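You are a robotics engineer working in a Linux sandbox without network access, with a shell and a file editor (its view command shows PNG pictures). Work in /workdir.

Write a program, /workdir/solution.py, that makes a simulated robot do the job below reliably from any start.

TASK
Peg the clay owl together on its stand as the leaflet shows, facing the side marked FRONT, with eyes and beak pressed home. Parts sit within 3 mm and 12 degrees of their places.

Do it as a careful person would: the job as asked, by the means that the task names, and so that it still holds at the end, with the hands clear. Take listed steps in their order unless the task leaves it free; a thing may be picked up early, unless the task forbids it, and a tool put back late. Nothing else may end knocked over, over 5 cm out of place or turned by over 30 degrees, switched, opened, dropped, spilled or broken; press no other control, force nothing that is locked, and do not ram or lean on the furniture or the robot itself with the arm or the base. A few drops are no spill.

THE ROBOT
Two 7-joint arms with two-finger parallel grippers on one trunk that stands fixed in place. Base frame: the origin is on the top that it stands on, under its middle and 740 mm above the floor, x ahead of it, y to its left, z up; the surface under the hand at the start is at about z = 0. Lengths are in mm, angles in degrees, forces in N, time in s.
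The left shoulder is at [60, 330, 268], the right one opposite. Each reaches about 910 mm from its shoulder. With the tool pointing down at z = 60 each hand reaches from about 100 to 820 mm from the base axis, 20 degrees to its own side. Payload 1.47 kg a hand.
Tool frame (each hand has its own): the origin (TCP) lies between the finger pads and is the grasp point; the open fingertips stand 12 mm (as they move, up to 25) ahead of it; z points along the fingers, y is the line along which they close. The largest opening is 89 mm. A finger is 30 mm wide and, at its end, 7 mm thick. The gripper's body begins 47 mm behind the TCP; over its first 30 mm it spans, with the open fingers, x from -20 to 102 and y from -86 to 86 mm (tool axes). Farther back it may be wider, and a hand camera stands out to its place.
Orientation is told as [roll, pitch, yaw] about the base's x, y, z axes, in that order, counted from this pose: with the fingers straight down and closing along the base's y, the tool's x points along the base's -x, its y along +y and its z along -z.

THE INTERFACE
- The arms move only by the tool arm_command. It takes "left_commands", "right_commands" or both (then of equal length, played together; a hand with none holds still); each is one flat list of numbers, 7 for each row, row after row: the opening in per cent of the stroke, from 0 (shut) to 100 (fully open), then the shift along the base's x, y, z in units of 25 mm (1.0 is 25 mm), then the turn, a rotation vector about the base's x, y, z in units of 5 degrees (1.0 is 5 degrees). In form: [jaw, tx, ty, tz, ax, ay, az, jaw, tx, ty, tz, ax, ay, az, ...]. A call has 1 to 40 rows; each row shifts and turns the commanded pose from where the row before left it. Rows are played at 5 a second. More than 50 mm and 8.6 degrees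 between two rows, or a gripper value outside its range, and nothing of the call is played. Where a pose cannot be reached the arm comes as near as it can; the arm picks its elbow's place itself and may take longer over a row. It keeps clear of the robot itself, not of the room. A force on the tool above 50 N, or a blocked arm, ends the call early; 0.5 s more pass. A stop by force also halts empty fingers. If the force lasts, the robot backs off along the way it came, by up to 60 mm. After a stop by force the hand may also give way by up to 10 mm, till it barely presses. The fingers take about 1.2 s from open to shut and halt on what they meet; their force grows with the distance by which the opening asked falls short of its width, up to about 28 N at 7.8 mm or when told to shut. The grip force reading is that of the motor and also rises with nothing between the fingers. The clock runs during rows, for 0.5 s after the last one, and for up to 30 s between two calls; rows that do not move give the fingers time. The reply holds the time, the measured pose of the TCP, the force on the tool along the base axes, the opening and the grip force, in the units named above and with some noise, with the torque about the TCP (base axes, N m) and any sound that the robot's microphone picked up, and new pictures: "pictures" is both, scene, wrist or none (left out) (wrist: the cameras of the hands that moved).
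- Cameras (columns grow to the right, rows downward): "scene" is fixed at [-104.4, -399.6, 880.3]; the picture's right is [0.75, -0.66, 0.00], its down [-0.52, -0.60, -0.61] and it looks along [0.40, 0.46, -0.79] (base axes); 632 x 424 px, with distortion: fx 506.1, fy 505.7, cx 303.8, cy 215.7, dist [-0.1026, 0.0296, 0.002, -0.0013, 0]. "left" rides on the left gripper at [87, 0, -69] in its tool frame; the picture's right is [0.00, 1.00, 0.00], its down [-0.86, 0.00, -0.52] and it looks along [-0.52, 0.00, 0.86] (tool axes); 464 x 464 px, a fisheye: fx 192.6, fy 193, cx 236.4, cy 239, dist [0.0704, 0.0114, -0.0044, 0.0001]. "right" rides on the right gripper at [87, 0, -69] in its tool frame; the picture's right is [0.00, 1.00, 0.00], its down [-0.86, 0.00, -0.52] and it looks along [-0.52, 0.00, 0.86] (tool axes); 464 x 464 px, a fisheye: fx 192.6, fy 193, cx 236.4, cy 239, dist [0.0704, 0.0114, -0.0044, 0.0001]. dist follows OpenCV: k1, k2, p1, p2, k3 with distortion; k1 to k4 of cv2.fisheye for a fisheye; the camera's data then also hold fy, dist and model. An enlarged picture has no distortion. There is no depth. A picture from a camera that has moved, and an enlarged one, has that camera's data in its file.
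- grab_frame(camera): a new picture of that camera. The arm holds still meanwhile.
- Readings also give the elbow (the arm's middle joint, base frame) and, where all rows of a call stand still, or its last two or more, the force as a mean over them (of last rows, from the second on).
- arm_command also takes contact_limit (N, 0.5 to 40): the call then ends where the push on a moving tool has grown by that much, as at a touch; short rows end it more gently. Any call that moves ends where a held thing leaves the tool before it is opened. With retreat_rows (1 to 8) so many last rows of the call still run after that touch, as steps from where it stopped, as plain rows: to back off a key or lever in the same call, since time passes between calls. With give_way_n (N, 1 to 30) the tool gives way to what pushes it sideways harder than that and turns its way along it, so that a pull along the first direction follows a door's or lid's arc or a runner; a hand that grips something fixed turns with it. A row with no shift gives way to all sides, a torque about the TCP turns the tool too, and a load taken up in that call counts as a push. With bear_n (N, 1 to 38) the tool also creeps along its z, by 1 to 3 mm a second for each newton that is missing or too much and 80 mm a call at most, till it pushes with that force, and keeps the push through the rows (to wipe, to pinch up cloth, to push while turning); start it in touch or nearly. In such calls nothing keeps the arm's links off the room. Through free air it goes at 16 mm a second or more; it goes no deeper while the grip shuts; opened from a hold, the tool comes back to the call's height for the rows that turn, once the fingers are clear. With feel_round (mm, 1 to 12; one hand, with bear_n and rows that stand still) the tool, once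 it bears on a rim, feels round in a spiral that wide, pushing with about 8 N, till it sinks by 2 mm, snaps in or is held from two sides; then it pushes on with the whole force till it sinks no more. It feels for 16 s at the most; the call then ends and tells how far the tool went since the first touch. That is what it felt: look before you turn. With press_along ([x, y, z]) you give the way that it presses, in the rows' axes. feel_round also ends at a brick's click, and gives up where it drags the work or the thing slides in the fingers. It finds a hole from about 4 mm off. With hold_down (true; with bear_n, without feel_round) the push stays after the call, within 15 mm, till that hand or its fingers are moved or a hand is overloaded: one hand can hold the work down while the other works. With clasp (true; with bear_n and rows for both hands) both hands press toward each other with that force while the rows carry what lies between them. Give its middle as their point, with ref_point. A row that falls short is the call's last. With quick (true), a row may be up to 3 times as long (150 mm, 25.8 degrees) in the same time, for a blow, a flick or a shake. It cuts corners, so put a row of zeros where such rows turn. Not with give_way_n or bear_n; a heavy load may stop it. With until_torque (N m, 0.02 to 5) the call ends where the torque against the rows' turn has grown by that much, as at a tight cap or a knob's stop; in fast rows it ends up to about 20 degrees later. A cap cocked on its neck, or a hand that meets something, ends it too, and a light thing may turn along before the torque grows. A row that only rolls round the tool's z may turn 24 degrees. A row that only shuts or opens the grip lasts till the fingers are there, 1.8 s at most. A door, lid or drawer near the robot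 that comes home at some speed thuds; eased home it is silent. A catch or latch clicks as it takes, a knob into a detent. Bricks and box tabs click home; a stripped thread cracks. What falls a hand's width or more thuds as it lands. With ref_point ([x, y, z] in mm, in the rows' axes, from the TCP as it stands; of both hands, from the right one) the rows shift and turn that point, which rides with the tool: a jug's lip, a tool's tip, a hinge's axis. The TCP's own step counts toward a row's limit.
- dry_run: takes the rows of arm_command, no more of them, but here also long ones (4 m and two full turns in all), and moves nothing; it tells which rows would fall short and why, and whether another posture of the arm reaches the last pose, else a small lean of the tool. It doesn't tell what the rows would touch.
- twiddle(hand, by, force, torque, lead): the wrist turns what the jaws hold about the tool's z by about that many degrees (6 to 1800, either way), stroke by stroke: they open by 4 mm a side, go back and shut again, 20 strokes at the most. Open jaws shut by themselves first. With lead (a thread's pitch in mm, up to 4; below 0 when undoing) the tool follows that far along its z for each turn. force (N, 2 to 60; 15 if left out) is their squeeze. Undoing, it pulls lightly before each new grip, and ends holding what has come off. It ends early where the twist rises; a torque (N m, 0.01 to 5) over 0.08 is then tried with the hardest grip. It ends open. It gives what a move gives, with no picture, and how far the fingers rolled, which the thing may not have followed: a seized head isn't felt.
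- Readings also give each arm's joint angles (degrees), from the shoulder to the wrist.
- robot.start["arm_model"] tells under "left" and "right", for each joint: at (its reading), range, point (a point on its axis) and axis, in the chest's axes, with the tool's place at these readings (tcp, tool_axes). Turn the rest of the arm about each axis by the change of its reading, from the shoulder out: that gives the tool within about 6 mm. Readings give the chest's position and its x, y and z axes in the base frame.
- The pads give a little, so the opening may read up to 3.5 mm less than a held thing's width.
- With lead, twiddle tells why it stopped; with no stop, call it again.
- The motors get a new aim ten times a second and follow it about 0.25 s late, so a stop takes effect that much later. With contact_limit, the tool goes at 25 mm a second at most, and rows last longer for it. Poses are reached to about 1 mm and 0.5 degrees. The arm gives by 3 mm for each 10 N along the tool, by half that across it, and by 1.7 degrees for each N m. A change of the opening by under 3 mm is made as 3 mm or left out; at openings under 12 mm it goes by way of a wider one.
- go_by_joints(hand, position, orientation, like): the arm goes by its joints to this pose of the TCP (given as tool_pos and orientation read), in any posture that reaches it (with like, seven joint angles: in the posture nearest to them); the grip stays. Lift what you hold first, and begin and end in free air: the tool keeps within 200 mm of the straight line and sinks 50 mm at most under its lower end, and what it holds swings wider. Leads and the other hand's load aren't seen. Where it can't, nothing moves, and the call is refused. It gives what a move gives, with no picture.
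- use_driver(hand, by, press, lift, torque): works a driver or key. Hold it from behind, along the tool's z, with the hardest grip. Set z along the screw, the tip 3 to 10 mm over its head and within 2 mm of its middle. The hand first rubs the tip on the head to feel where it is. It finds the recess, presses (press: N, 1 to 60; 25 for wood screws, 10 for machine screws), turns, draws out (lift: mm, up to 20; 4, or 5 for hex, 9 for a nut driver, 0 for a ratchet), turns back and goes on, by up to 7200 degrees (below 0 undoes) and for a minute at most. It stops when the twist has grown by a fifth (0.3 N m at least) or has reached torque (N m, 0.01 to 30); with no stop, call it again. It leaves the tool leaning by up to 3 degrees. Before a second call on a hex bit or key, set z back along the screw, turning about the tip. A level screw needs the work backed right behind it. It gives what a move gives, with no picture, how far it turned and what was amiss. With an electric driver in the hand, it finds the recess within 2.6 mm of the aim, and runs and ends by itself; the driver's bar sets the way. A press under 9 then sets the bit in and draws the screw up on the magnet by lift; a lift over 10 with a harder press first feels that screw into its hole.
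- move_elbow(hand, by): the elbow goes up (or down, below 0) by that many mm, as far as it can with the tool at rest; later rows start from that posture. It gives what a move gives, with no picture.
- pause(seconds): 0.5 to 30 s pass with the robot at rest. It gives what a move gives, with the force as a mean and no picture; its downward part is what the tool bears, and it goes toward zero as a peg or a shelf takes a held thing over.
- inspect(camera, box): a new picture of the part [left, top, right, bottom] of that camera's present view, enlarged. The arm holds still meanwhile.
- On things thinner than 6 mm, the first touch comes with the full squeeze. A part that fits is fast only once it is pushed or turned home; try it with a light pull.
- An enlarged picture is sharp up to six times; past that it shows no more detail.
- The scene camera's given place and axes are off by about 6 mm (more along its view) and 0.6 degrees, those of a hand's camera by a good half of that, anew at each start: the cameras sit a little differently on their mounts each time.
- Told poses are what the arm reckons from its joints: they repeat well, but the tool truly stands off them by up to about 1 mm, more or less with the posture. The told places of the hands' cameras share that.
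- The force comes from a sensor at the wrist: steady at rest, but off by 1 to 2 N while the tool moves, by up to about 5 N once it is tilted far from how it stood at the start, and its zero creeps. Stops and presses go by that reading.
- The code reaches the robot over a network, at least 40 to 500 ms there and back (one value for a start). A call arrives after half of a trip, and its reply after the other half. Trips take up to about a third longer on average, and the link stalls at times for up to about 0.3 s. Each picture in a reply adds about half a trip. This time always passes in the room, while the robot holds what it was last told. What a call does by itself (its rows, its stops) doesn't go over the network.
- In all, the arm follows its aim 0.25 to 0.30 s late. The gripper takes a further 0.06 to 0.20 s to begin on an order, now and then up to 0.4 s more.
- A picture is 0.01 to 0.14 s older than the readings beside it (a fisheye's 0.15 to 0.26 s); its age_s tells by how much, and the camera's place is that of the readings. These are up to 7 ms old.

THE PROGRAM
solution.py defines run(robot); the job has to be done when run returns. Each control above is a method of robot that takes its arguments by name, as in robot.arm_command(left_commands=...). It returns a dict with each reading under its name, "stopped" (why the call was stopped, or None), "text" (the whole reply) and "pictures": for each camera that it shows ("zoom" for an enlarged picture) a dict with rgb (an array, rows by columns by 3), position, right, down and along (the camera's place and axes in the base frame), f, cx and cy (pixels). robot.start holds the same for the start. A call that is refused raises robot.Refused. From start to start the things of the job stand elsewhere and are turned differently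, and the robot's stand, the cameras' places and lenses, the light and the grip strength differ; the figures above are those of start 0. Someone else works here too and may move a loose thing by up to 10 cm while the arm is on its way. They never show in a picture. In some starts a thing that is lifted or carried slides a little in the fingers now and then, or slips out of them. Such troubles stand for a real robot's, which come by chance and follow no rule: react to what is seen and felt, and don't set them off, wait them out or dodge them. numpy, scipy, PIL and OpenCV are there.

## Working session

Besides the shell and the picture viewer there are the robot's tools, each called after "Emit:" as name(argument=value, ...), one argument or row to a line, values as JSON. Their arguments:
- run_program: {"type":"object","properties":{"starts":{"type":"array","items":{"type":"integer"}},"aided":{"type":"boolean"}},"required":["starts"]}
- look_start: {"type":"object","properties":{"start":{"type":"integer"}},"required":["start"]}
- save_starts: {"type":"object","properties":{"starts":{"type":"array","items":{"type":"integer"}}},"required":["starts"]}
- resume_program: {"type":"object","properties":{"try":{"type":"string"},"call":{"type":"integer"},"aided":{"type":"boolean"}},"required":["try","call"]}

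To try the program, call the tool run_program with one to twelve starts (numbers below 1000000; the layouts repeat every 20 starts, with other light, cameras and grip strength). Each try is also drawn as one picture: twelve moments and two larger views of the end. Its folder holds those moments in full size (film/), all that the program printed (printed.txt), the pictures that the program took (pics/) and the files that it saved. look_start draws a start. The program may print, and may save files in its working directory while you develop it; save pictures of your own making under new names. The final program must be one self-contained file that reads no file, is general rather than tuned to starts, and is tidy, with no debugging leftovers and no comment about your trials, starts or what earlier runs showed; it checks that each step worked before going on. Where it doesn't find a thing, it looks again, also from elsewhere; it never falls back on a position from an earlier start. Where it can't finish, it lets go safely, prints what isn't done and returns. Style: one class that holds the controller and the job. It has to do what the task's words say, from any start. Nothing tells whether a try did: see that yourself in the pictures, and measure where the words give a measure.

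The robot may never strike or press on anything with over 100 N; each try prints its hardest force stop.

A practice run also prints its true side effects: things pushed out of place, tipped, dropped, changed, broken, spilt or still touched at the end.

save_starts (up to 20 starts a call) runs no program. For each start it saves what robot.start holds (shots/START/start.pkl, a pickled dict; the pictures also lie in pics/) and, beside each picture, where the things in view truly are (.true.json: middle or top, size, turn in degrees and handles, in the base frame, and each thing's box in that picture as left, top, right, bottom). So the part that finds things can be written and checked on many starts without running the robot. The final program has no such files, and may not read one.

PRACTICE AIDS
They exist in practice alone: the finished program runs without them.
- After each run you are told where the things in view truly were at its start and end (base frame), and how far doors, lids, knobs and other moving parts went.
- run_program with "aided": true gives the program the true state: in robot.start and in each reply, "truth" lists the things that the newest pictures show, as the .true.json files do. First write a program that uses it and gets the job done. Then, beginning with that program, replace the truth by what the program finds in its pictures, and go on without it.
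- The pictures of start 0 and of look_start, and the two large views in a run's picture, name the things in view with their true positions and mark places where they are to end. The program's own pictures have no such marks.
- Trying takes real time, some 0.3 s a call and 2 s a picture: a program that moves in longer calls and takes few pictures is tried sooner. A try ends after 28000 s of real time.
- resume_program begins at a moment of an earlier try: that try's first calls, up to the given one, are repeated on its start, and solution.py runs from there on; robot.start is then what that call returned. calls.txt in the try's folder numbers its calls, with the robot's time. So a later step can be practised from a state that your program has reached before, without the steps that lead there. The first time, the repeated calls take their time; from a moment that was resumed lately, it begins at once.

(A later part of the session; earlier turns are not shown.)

```bash
cd /workdir && ls && wc -l src/* && cat build.py && cat sim.py && cat devtail.py
```

```text
build.py
col.py
coll.py
dev.py
devtail.py
exp.py
fit1.pkl
k0.py
k1.py
mk.py
mont.py
mounts.pkl
off.py
ortho.py
pics
runs
shots
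sim.py
solution.py
src
start0
t1.py
t10.py
t11.py
t12.py
t2.py
t3.py
t4.py
t5.py
t6.py
t7.py
t8.py
t9.py
v
wingT.pkl
  149 src/a_geometry.py
  178 src/b_arm.py
  136 src/c_solids.py
   84 src/d_shapes.py
  224 src/e_vision.py
  220 src/f_finding.py
   93 src/g_grasps.py
  488 src/h_builder.py
  313 src/i_handling.py
 1885 total
"build.py [final | resume STATE.pkl]"
import glob,sys,re
s=''.join(open(f).read() for f in sorted(glob.glob('/workdir/src/[a-z]_*.py')))
if sys.argv[1:2]==['final']:
    out=[]
    for l in s.split('\n'):
        if '#DEV:' in l: out.append(re.match(' *',l)[0]+l.split('#DEV:')[1])
        elif '#DEV' not in l: out.append(l)
    s='\n'.join(out)
else:
    s+=open('/workdir/devtail.py').read()+'RESUME = %r\n'%(open(sys.argv[2],'rb').read() if sys.argv[1:2]==['resume'] else None)
open('/workdir/solution.py','w').write(s);compile(s,'s','exec');print(len(s.split('\n')),'lines')
"offline planner test with truth"
import glob,sys,json,pickle,time
for f in sorted(glob.glob('/workdir/src/[a-z]_*.py')): exec(compile(open(f).read(),f,'exec'))
np.set_printoptions(precision=2,suppress=True,linewidth=200,legacy='1.25')
def LOG(*a): pass
def SHOW(*a): pass
def truth(n):
    T={}
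    for c in('scene','left','right'):
        for t in json.load(open(f'shots/{n}/pics/000_{c}.true.json'))['things']: T[t['name'],tuple(t['centre'])]=t
    return list(T.values())
class Fake:
    class Refused(Exception): pass
    def __init__(s,n): s.start=pickle.load(open(f'shots/{n}/start.pkl','rb')); s.r=dict(s.start,stopped=None); s.n=0
    def go_by_joints(s,hand,position,orientation,like):
        s.n+=1; s.r=dict(s.r); s.r[hand+'_tool_pos']=position; s.r[hand+'_orientation']=orientation; s.r[hand+'_joint angles']=like; return s.r
    def pause(s,seconds): return s.r
def world(n):
    b=OwlBuilder(Fake(n)); tr=truth(n)
    st=np.array([t for t in tr if 'tall' in t['name']][0]['centre'][:2])-[63,200]
    b.edges=np.array([st+[-430,-600],st+[388,600]])
    import builtins
    g=globals(); old=g['table_edges']; g['table_edges']=lambda f:(b.edges,(False,True)); ff=b.find_fixtures; b.find_fixtures=lambda f:None; b.find_room([]); g['table_edges']=old
    b.things=[new_thing('stand',level(*st,0))]
    for t in tr:
        k=t['name'].replace('owl ','').replace('ear ','').replace('peg ',''); s=SHAPES[k]; y,ti=t['yaw'],t['tilt']
        R={'wing':turn(Z*(y+90))@(turn(-X*ti) if ti<85 else turn(Y*ti)),'head':turn(Z*(y+90)),'body':turn(Z*(y+90))}.get(k,turn(Z*(y+(0 if s.grips else 90)))@turn(X*ti))
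        T=pose(t['centre']-R@s.middle,R); lo=lowest(s,T)
        if lo<2: T=shifted(T,-Z*lo)
        elif k in('eye','beak'): T[2,3]=22
        b.things.append(new_thing(k,T))
    return b
def tryall(b,tag,moves=True):
    out=[]
    for step in STEPS:
        t0=time.time()
        plans=[(b.plan(t,step),t) for t in b.things if t.kind==step.kind and t.step is None]
        ok=[p for p in plans if p[0]]
        if not plans: out.append(step.kind+':absent');continue
        if not ok: out.append(step.kind+':NONE@%s(%.0fs)'%(middle_of(plans[0][1]).round(),time.time()-t0)); th=plans[0][1]
        else:
            p,th=min(ok,key=lambda p:p[0].cost); t1=time.time()
            o='%s:%s%s %.0f %d/%d'%(step.kind,p.hand[0],'' if p.step else ' RELAY',p.cost,angle_between(p.take.way[0][:3,2],-Z),angle_between(p.put.way[0][:3,2],-Z))
            if p.step and norm(p.put.T[:3,3]-b.seat_of(step)[:3,3])>1: o+=' short%.0f'%norm(p.put.T[:3,3]-b.seat_of(step)[:3,3])
            if moves:
                n0=b.robot.n; b.robot.r[p.hand+'_width']=b.reply[p.hand+'_width']=p.take.opening
                if not b.stage(p.hand,p.take.way): o+=' NOSTAGE1'
                b.held[p.hand]=th; th.grip=inverse(p.grasp.tool)
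                if not b.stage(p.hand,p.put.way): o+=' NOSTAGE2'
                b.held[p.hand]=None; o+=' m%d'%(b.robot.n-n0)
            out.append(o+' (%.0f+%.0fs)'%(t1-t0,time.time()-t1))
        th.T=b.seat_of(step); th.step=step
    print(tag,' | '.join(out),flush=True)
if __name__=='__main__':
    for n in map(int,sys.argv[1:]): tryall(world(n),n)


# ---- dev
import time, pickle, traceback, builtins, os
np.set_printoptions(precision=2, suppress=True, linewidth=250, legacy='1.25')
_t0 = time.time(); _f = None; _n = [0]; _B = [None]; _calls = [0]
def LOG(*a):
    global _f
    if _f is None: _f = open('log.txt', 'w')
    builtins.print('%4d c%d' % (time.time() - _t0, _calls[0]), *a, file=_f, flush=True)
def SHOW(name, views, things):
    if not views: return
    os.makedirs('dbg', exist_ok=True); ims = []
    for v in views:
        im = np.clip(v.rgb * 1.1, 0, 255).astype(np.uint8)
        for t in things:
            P, N, C = outline(t.shape, t.T, v, v.robot + as_solids(o for o in things if o is not t))
            for u, c in zip(project(v, apply(t.T, P)), C):
                cv2.circle(im, tuple(np.round(u).astype(int)), 1, (255, 0, 0) if c == 'dark' else (0, 255, 255), -1)
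        ims.append(cv2.resize(im, (464, 464)))
    _n[0] += 1; f = 'dbg/%03d_c%d_%s' % (_n[0], _calls[0], name.replace(' ', ''))
    cv2.imwrite(f + '.jpg', np.hstack(ims)[..., ::-1])
    pickle.dump(dict(views=[dict(rgb=cv2.imencode('.png', np.clip(v.rgb * .7, 0, 255).round().astype(np.uint8))[1], T=v.T, lens=v.lens, hand=v.hand, slack=v.slack, reply=v.reply) for v in views],
                     things=[(t.kind, t.T) for t in things], known=[(t.kind, t.T) for t in _B[0].things]), open(f + '.pkl', 'wb'))
class Spy:
    def __init__(s, robot): s.r = robot; s.start = robot.start; s.Refused = robot.Refused; s.t = {}; s.go = []
    def __getattr__(s, name):
        def call(**k):
            t = time.time(); _calls[0] += 1
            r = getattr(s.r, name)(**k)
            a = s.t.setdefault(name, [0, 0]); a[0] += 1; a[1] = round(a[1] + time.time() - t, 1)
            if name == 'go_by_joints':
                q = r[k['hand'] + '_joint angles']; s.go.append((k['hand'], _B[0].joints(k['hand']), k['like'], q))
                if np.abs(np.array(q) - k['like']).max() > 8: LOG('QERR', np.array(q) - k['like'], np.round(k['like']))
            for key in r:
                if 'sound' in key or 'heard' in key: LOG('SOUND', r[key])
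            return r
        return call
_view_of = OwlBuilder.view_of
def _v(self, c, p):
    v = _view_of(self, c, p); v.reply = {k: x for k, x in self.reply.items() if k not in ('pictures', 'truth', 'text')}; return v
OwlBuilder.view_of = _v
def _state(b):
    return dict(things=[(t.kind, t.T, None if t.step is None else [s is t.step for s in STEPS].index(True), t.agreement) for t in b.things],
                reply={k: x for k, x in b.reply.items() if k not in ('pictures', 'truth')},
                **{k: getattr(b, k) for k in ('jaws', 'walls', 'wall_solids', 'edges', 'gains', 'lenses', 'told_mounts', 'mounts')})
def _restore(b, st):
    for k, v in st.items(): setattr(b, k, v)
    b.things = []
    for kind, T, step, ag in st['things']:
        t = new_thing(kind, T); t.step = None if step is None else STEPS[step]; t.agreement = ag; b.things.append(t)
_do_step = OwlBuilder.do_step
def _d(self, step):
    k = [s is step for s in STEPS].index(True)
    if any(t.step is step for t in self.things): return True
    LOG('==== STEP', k, step.kind, 'clock', self.reply['clock']); pickle.dump(_state(self), open('state%d.pkl' % k, 'wb'))
    return _do_step(self, step)
OwlBuilder.do_step = _d
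def run(robot):
    spy = Spy(robot)
    try:
        if RESUME:
            st = pickle.loads(RESUME); now = robot.start
            pic = dict(rgb=np.tile(np.uint8([70, 100, 80]), (9, 9, 1)), position=[0, 0, 0], right=X, down=Y, along=Z, f=1, cx=0, cy=0)
            spy.start = dict(st['reply'], pictures={h: pic for h in HANDS})
            b = _B[0] = OwlBuilder(spy); _restore(b, st); b.get_bearings = lambda: True; b.settle()
        else: b = _B[0] = OwlBuilder(spy)
        b.build()
    except Exception:
        LOG(traceback.format_exc()); print(traceback.format_exc()[-600:])
    LOG('END', spy.t, 'clock', _B[0].reply['clock']); pickle.dump(spy.go, open('go.pkl', 'wb')); pickle.dump(_state(_B[0]), open('state_end.pkl', 'wb'))
```

```bash
cd /workdir && cat src/a_*.py src/b_*.py src/c_*.py
```

```text
"""Pegs the clay owl together on its stand.  Lengths are in mm, angles in degrees, forces in N."""
from functools import lru_cache
from itertools import product
from types import SimpleNamespace as Record

import cv2
import numpy as np
from scipy.spatial import ConvexHull, cKDTree
from scipy.spatial.transform import Rotation

X, Y, Z = np.eye(3)
HANDS = ("left", "right")
OTHER = {"left": "right", "right": "left"}


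# ---------------------------------------------------------------- poses and cameras

def norm(v):
    return np.linalg.norm(v, axis=-1)


def unit(v):
    v = np.asarray(v, float)
    return v / (norm(v)[..., None] + 1e-12)


def turn(vector):
    """Rotation matrix of a rotation vector in degrees."""
    return cv2.Rodrigues(np.radians(np.asarray(vector, float)))[0]


def turn_vector(R):
    return Rotation.from_matrix(R).as_rotvec(degrees=True)


def angle_of(R):
    return np.degrees(np.arccos(np.clip((np.trace(R[:3, :3]) - 1) / 2, -1, 1)))


def angle_between(a, b):
    return np.degrees(np.arccos(np.clip((unit(a) * unit(b)).sum(-1), -1, 1)))


def turn_onto(a, b):
    """The least rotation that takes direction a to direction b."""
    axis = np.cross(a, b)
    if norm(axis) < 1e-9:
        axis = np.cross(a, X if abs(unit(a)[0]) < 0.9 else Y)
    return turn(unit(axis) * angle_between(a, b))


def pose(place=(0, 0, 0), R=None):
    T = np.eye(4)
    T[:3, 3] = place
    if R is not None:
        T[:3, :3] = R
    return T


def spin(vector):
    return pose(R=turn(vector))


def inverse(T):
    return pose(-T[:3, :3].T @ T[:3, 3], T[:3, :3].T)


def apply(T, points):
    return np.asarray(points) @ T[:3, :3].T + T[:3, 3]


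def shifted(T, by):
    return pose(T[:3, 3] + by, T[:3, :3])


def between(A, B, share):
    """The pose that lies the given share of the straight way from A to B."""
    R = turn(share * turn_vector(B[:3, :3] @ A[:3, :3].T)) @ A[:3, :3]
    return pose(A[:3, 3] + share * (B[:3, 3] - A[:3, 3]), R)


def apart(A, B):
    """Distance and angle between two poses."""
    return norm(A[:3, 3] - B[:3, 3]), angle_of(A[:3, :3].T @ B[:3, :3])


TOOL_DOWN = np.diag([-1.0, 1.0, -1.0])


def tool_pose(reply, hand):
    R = Rotation.from_euler("xyz", reply[hand + "_orientation"], degrees=True).as_matrix()
    return pose(reply[hand + "_tool_pos"], R @ TOOL_DOWN)


def orientation_of(T):
    return Rotation.from_matrix(T[:3, :3] @ TOOL_DOWN).as_euler("xyz", degrees=True)


def camera_pose(picture):
    axes = np.array([picture["right"], picture["down"], picture["along"]]).T
    return pose(picture["position"], Rotation.from_matrix(axes).as_matrix())


def lens_of(picture):
    K = np.array([[picture["f"], 0, picture["cx"]],
                  [0, picture.get("fy", picture["f"]), picture["cy"]], [0, 0, 1]], float)
    return Record(K=K, model=picture.get("model"), dist=np.array(picture.get("dist", ()), float))


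def to_pixels(lens, points):
    """Pixels of points that are given in the camera's own axes."""
    x, y, z = np.moveaxis(points, -1, 0)
    k = lens.dist
    if lens.model == "fisheye":
        r = np.hypot(x, y) + 1e-9
        t = np.minimum(np.arctan2(r, z), 1.6)
        t2 = t * t
        s = t * (1 + t2 * (k[0] + t2 * (k[1] + t2 * (k[2] + t2 * k[3])))) / r
        a, b = x * s, y * s
    else:
        z = np.maximum(z, 1.0)
        a, b = x / z, y / z
        if lens.model == "radial":
            r2 = np.minimum(a * a + b * b, 4.0)
            s = 1 + r2 * (k[0] + r2 * (k[1] + r2 * k[4]))
            a, b = (a * s + 2 * k[2] * a * b + k[3] * (r2 + 2 * a * a),
                    b * s + k[2] * (r2 + 2 * b * b) + 2 * k[3] * a * b)
    return np.stack([lens.K[0, 0] * a + lens.K[0, 2], lens.K[1, 1] * b + lens.K[1, 2]], -1)


def project(view, points):
    return to_pixels(view.lens, apply(inverse(view.T), points))


def rays(view, pixels):
    """Directions in the base frame along which the given pixels look."""
    pixels = np.asarray(pixels, float).reshape(-1, 1, 2)
    lens = view.lens
    if lens.model == "fisheye":
        flat = cv2.fisheye.undistortPoints(pixels, lens.K, lens.dist)
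    else:
        flat = cv2.undistortPoints(pixels, lens.K, lens.dist if lens.model else None)
    return unit(np.c_[flat[:, 0], np.ones(len(flat))]) @ view.T[:3, :3].T


def at_height(view, pixels, z):
    """The points at height z that the given pixels show."""
    d = rays(view, pixels)
    return view.T[:3, 3] + d * ((z - view.T[2, 3]) / np.minimum(d[:, 2:], -1e-3))


# ---------------------------------------------------------------- the arms

# The right arm with all joints at zero, from its shoulder; the left arm is its mirror image.
SIDE = {"left": -1.0, "right": 1.0}
JOINT_POINTS = np.array([[0, 0, 0], [0, 0, 0], [0, 0, 293], [52.5, 0, 293], [-25, 0, 635.5],
                         [-25, 0, 635.5], [-101, 0, 732.5], [-101, 0, 882.4]])
JOINT_LOW = np.array([-175, -116, -175, -3, -175, -95, -175.0])
JOINT_HIGH = np.array([175, 118, 175, 181, 175, 178, 175.0])
TOOL_AT_ZERO = np.diag([-1.0, -1.0, 1.0])
LINK_SHAPES = {  # link: (radius, centre line)
    0: (48, [(0, 0, -250), (0, 0, -100)]),
    1: (47, [(0, 0, -60), (0, -8, 5), (0, 45, 0)]),
    2: (46, [(0, 85, -3), (0, 85, 100), (0, 0, 115), (0, 0, 170)]),
    3: (44, [(0, 0, 215), (0, 0, 265), (52.5, 5, 293), (52.5, -40, 293)]),
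    4: (42, [(52.5, -78, 293), (-22, -80, 385), (-25, 3, 390), (-25, 0, 440)]),
    5: (38, [(-25, 0, 480), (-25, 0, 510), (-25, -68, 565), (-25, -70, 638)]),
    6: (41, [(-25, -30, 635), (-25, 10, 633), (-101, 0, 628), (-101, 0, 720)]),
}


def beads(line, spacing):
    """Points along a line of straight pieces."""
    line = np.array(line, float)
    out = [line[:1]]
    for a, b in zip(line, line[1:]):
        out.append(np.linspace(a, b, int(np.ceil(norm(b - a) / spacing)) + 1)[1:])
    return np.concatenate(out)


ARM_BALLS = np.array([[link, *(p - JOINT_POINTS[max(link - 1, 0)]), radius]
                      for link, (radius, line) in LINK_SHAPES.items() for p in beads(line, 48)])
BALL_LINK = ARM_BALLS[:, 0].astype(int)


def shoulder(hand):
    return np.array([60, -330 * SIDE[hand], 268])


def axis_turns(axis, angles):
    """Rotation matrices about y (axis 1) or z (axis 2), for an array of angles in radians."""
    c, s = np.cos(angles), np.sin(angles)
    i, j = (2, 0) if axis == 1 else (0, 1)
    R = np.zeros(np.shape(angles) + (3, 3))
    R[..., axis, axis] = 1
    R[..., i, i] = R[..., j, j] = c
    R[..., i, j], R[..., j, i] = -s, s
    return R


def link_frames(hand, joints):
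    """Rotations and origins of the base, the seven links and the tool, for N postures."""
    q = np.radians(np.atleast_2d(joints))
    R = np.zeros((len(q), 9, 3, 3))
    p = np.zeros((len(q), 9, 3))
    R[:, 0], p[:, :2] = np.eye(3), shoulder(hand)
    for i in range(7):
        R[:, i + 1] = R[:, i] @ (axis_turns(1, q[:, i]) if i % 2 else axis_turns(2, SIDE[hand] * q[:, i]))
        p[:, i + 2] = p[:, i + 1] + R[:, i + 1] @ (JOINT_POINTS[i + 1] - JOINT_POINTS[i])
    R[:, 8] = R[:, 7] @ TOOL_AT_ZERO
    return R, p


def tool_of(hand, joints):
    R, p = link_frames(hand, joints)
    return pose(p[0, 8], R[0, 8])


def postures(hand, poses, step=12.0, spare=8.0):
    """Joint angles that put the tool at any of some poses, and at which; in closed form for each angle of joint 7."""
    poses = np.reshape(poses, (-1, 4, 4))
    which, branch, q7 = (a.ravel() for a in np.meshgrid(np.arange(len(poses)), [1.0, -1.0],
                                                        np.radians(np.arange(-162.0, 163, step))))
    R7 = poses[which, :3, :3] @ TOOL_AT_ZERO
    R6 = R7 @ axis_turns(2, -q7)
    wrist = poses[which, :3, 3] - R7 @ (JOINT_POINTS[7] - JOINT_POINTS[6]) - R6 @ (JOINT_POINTS[6] - JOINT_POINTS[5])
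    s = np.einsum("nij,ni->nj", R6, shoulder(hand) - wrist)
    upper, fore = JOINT_POINTS[3], JOINT_POINTS[4] - JOINT_POINTS[3]
    with np.errstate(invalid="ignore", divide="ignore"):
        bend = np.arccos((norm(s) ** 2 - upper @ upper - fore @ fore) / (2 * norm(upper) * norm(fore)))
        q4 = bend + np.arctan2(upper[0], upper[2]) - np.arctan2(fore[0], fore[2])
        t = -(axis_turns(1, -q4) @ upper + fore)
        q6 = branch * np.arccos(t[:, 2] / np.hypot(s[:, 0], s[:, 2])) - np.arctan2(s[:, 0], s[:, 2])
        u = np.einsum("nij,nj->ni", axis_turns(1, q6), s)
        q5 = np.arctan2(t[:, 1], t[:, 0]) - np.arctan2(u[:, 1], u[:, 0])
        R3 = R6 @ axis_turns(1, -q6) @ axis_turns(2, -q5) @ axis_turns(1, -q4)
        q2 = np.arccos(np.clip(R3[:, 2, 2], -1, 1))
        q1 = np.arctan2(R3[:, 1, 2], R3[:, 0, 2])
        q3 = np.arctan2(R3[:, 2, 1], -R3[:, 2, 0])
    q = np.r_[np.c_[q1, q2, q3, q4, q5, q6, q7], np.c_[q1 + np.pi, -q2, q3 + np.pi, q4, q5, q6, q7]]
    real = np.isfinite(q).all(1)
    q, which = np.degrees(q[real]), np.tile(which, 2)[real]
    q[:, ::2] *= SIDE[hand]
    middle = (JOINT_LOW + JOINT_HIGH) / 2
    q = (q - middle + 180) % 360 - 180 + middle
    within = joint_room(q) > spare
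    return q[within], which[within]


def joint_room(joints):
    return np.minimum(joints - JOINT_LOW, JOINT_HIGH - joints).min(-1)


def jacobians(hand, R, p):
    axes = np.stack([R[:, i + 1, :, 1] if i % 2 else SIDE[hand] * R[:, i + 1, :, 2] for i in range(7)], 1)
    return np.concatenate([np.cross(axes, p[:, 8:] - p[:, 1:8]) / 300, axes], -1).transpose(0, 2, 1)


def agility(hand, joints):
    """How far postures are from a singular one."""
    J = jacobians(hand, *link_frames(hand, joints))
    return np.sqrt(np.abs(np.linalg.eigvalsh(J @ J.transpose(0, 2, 1))[:, 0]))


def follow(hand, joints, way):
    """The postures that N given ones pass through as the tool follows a list of close poses."""
    q = np.array(np.atleast_2d(joints), float)
    out = []
    for T in way:
        for _ in range(2):
            R, p = link_frames(hand, q)
            J = jacobians(hand, R, p)
            D = T[:3, :3] @ R[:, 8].transpose(0, 2, 1)
            D = (D - D.transpose(0, 2, 1)) / 2
            miss = np.c_[(T[:3, 3] - p[:, 8]) / 300, D[:, 2, 1], D[:, 0, 2], D[:, 1, 0]]
            Jt = J.transpose(0, 2, 1)
            q = q + np.degrees((Jt @ np.linalg.solve(J @ Jt + 1e-5 * np.eye(6), miss[..., None]))[..., 0])
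        out.append(q)
    return np.array(out)


def straight(A, B, step=15.0, angle=5.0):
    """Close poses on the straight way from A to B, without A."""
    distance, turned = apart(A, B)
    count = int(max(1, np.ceil(distance / step), np.ceil(turned / angle)))
    return [between(A, B, (i + 1) / count) for i in range(count)]


def knuckle(opening):
    """Where a finger's outer hinge lies (y, z in the tool's axes) at this opening."""
    y = opening / 2 + 26.0
    return y, np.sqrt(55.0 ** 2 - (y - 35.0) ** 2) - 90.8


def hand_balls(opening):
    """A rough hull of the gripper and its camera, as balls in the tool's axes."""
    y, z = knuckle(opening)
    half = [(0, 14, -125, 42), (0, 20, -95, 38), (0, 25, -68, 30), (0, y - 4, z, 22),
            (0, y - 18, z + 24, 20), (7, y - 22, z + 51, 12), (-7, y - 22, z + 51, 12)]
    camera = [(50, 0, -112, 20), (70, 0, -95, 20), (92, 0, -78, 26)]
    return np.array(half + [(a, -b, c, r) for a, b, c, r in half] + camera, float)


def arm_balls(hand, joints, on_tool):
    """Centres (N, balls, 3), radii and links of the balls that cover an arm and what rides on its tool."""
    R, p = link_frames(hand, joints)
    links = np.r_[BALL_LINK, np.full(len(on_tool), 8)]
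    local = np.r_[ARM_BALLS[:, 1:4] * [1, SIDE[hand], 1], on_tool[:, :3]]
    return p[:, links] + np.einsum("nbij,bj->nbi", R[:, links], local), np.r_[ARM_BALLS[:, 4], on_tool[:, 3]], links


def box(T, low, high):
    """An obstacle that spans low to high in the axes T."""
    low, high = np.array(low, float), np.array(high, float)
    return Record(into=inverse(T @ pose((low + high) / 2)), half=np.abs(high - low) / 2)


def box_distance(block, points):
    d = np.abs(apply(block.into, points)) - block.half
    return norm(np.maximum(d, 0)) + np.minimum(d.max(-1), 0)


def ball_gap(centres, radii, others, other_radii):
    """The least gap between two sets of balls, for each of N postures."""
    square = ((centres ** 2).sum(-1)[..., None] + (others ** 2).sum(-1)[..., None, :]
              - 2 * centres @ np.swapaxes(others, -1, -2))
    return (np.sqrt(np.maximum(square, 0)) - radii[:, None] - other_radii).min((-1, -2))


# ---------------------------------------------------------------- shapes

def all_round(count):
    """Directions spread evenly over the sphere."""
    i = np.arange(count) + 0.5
    z, a = 1 - 2 * i / count, np.pi * (1 + 5 ** 0.5) * i
    return np.c_[np.sqrt(1 - z * z) * np.cos(a), np.sqrt(1 - z * z) * np.sin(a), z]


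def lump(centre, radii, powers=(2, 2), turned=(0, 0, 0), floor=None, count=900):
    """Points on a superellipsoid, cut flat below z = floor."""
    d = all_round(count)
    a = np.abs(d)
    size = ((a[:, 0] ** powers[0] + a[:, 1] ** powers[0]) ** (powers[1] / powers[0]) + a[:, 2] ** powers[1])
    points = (d / size[:, None] ** (1 / powers[1]) * radii) @ turn(turned).T + centre
    return points if floor is None else cut(points, -Z, -floor)


def cut(points, normal, offset):
    """The corners of the points' hull, less what lies beyond a plane."""
    faces = ConvexHull(points).simplices
    edges = np.sort(np.r_[faces[:, :2], faces[:, 1:], faces[:, ::2]], 1)
    over = points @ normal - offset
    i, j = np.unique(edges[over[edges[:, 0]] * over[edges[:, 1]] < 0], axis=0).T
    return np.r_[points[over <= 0], points[i] + (points[j] - points[i]) * (over[i] / (over[i] - over[j]))[:, None]]


def oblong(length, width, z=0.0):
    return np.array([[a * length / 2, b * width / 2, z] for a, b in ((1, 1), (-1, 1), (-1, -1), (1, -1))])


def ring(radius, z=0.0, count=32):
    a = np.arange(count) * 2 * np.pi / count
    return np.c_[radius * np.cos(a), radius * np.sin(a), np.full(count, z)]


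def stack(section, *sizes):
    return np.concatenate([section(*size) for size in sizes])


def corners(low, high):
    return np.array(list(product(*zip(low, high))), float)


def piece(points, colour):
    """A convex piece of one colour, with planes that bound it."""
    if len(points) <= 32:
        planes = np.unique(ConvexHull(points).equations.round(4), axis=0)
    else:
        normals = np.r_[all_round(110), np.eye(3), -np.eye(3), ring(1, 0, 16)]
        planes = np.c_[normals, -(points @ normals.T).max(0)]
    middle = (points.min(0) + points.max(0)) / 2
    return Record(points=points, colour=colour, planes=planes, middle=middle, half=np.ptp(points, axis=0) / 2,
                  reach=norm(points - middle).max())


def mark(T, rim):
    """A dark opening or spot, lying in the x-y plane of T."""
    return Record(points=apply(T, rim), colour="dark", normal=T[:3, 2], middle=T[:3, 3])


def piece_distance(part, points):
    return (points @ part.planes[:, :3].T + part.planes[:, 3]).max(-1)


def ray_span(part, eye, points, grown=0.0):
    """Where the rays from the eye enter a piece, as a share of the way to each point (inf: they miss it)."""
    start = part.planes[:, :3] @ eye + part.planes[:, 3] - grown
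    rate = (points - eye) @ part.planes[:, :3].T + 1e-12
    cross = -start / rate
    enter = np.where(rate < 0, cross, 0).max(1)
    return np.where(enter < np.where(rate > 0, cross, np.inf).min(1), enter, np.inf)


ARM_PIECE = [piece(48 * all_round(20), "white")]


@lru_cache(None)
def hand_pieces(opening):
    """The gripper and its cameras in the tool's axes; the first two pieces are the pads."""
    y, z = knuckle(opening)
    swing = pose((0, 35, -90.8), turn(X * (40.15 - np.degrees(np.arctan2(y - 35, z + 90.8)))))

    def slab(width, outline):
        return np.array([[x, *p] for x in (-width / 2, width / 2) for p in outline], float)

    pad = np.array([[s * x, b, c] for s in (-1, 1) for b in (-26, -19.5) for x, c in ((15.2, 22), (15.2, 58.5), (13, 60.8))])
    finger = [pad + (0, y, z),
              slab(15, [(-20, 22), (-14, 22), (-20, 53), (-14, 53)]) + (0, y, z),
              slab(19, [(-21, 22), (-13, 22), (6, 2), (3, -6), (-5, -4), (-21, 12)]) + (0, y, z),
              slab(29, [(14, -77), (26, -80), (y - 22, z + 19), (y - 8, z + 13), (y - 13, z + 23)]),
              apply(swing, slab(13, [(0, 0), (10, -8), (52, 14), (51, 24), (40, 47), (30, 44)]))]
    body = np.r_[ring(40, -150, 12), stack(oblong, (62, 50, -105), (44, 96, -105), (42, 102, -60), (32, 90, -47.5))]
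    lens = pose((87, 0, -69), turn(Y * -31))
    strut = slab(13, [(28, -122), (28, -107), (85, -73), (85, -88)])[:, [1, 0, 2]]
    return ([piece(p * [1, side, 1], "black") for p in finger for side in (1, -1)]
            + [piece(body, "white"), piece(corners((-55, -16, -116), (-29, 16, -79)), "black"),
               piece(apply(lens, corners((-13, -13, -25), (13, 13, 2))), "camera"), piece(strut, "camera")])


def robot_solids(reply, hands=HANDS):
    """Arms and hands as they stand, to tell what they hide."""
    out = []
    for hand in hands:
        centres, _, _ = arm_balls(hand, reply[hand + "_joint angles"], np.zeros((0, 4)))
        out += [(pose(centre), ARM_PIECE) for centre in centres[0]]
        out.append((tool_pose(reply, hand), hand_pieces(round(reply[hand + "_width"]))))
    return out


def surface(points, spacing):
    """Points about so far apart all over the hull of the given ones."""
    out = [points]
    for a, b, c in points[ConvexHull(points).simplices]:
        n = int(max(norm(b - a), norm(c - a)) / spacing) + 1
        if n > 1:
            i, j = np.triu_indices(n + 1)
            out.append(a + np.outer(i / n, b - a) + np.outer(1 - j / n, c - a))
    out = np.concatenate(out)
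    return out[np.unique((out / spacing).round(), axis=0, return_index=True)[1]]


def solid(pieces, marks=(), twins=1, grips=(), rests=(0,), lays=()):
    """A thing's shape; twins is how often it looks the same in a turn about its z (0: always)."""
    points = np.concatenate([p.points for p in pieces])
    middle = (points.min(0) + points.max(0)) / 2
    main = pieces[0]
    clay = np.concatenate([p.points for p in pieces if p.colour == main.colour])
    return Record(pieces=pieces, marks=list(marks), twins=twins, grips=grips, rests=rests, lays=lays,
                  area=ConvexHull(clay).area / 3.3,
                  core=0.3 * main.middle + 0.7 * main.points[(main.points @ all_round(20).T).argmax(0)],
                  middle=middle, reach=norm(points - middle).max(), colour=main.colour,
                  hull=points[np.unique((points @ all_round(600).T).argmax(0))], silhouettes=None,
                  skin=np.concatenate([surface(p.points, 1.5) for p in pieces]) if grips else None)
```

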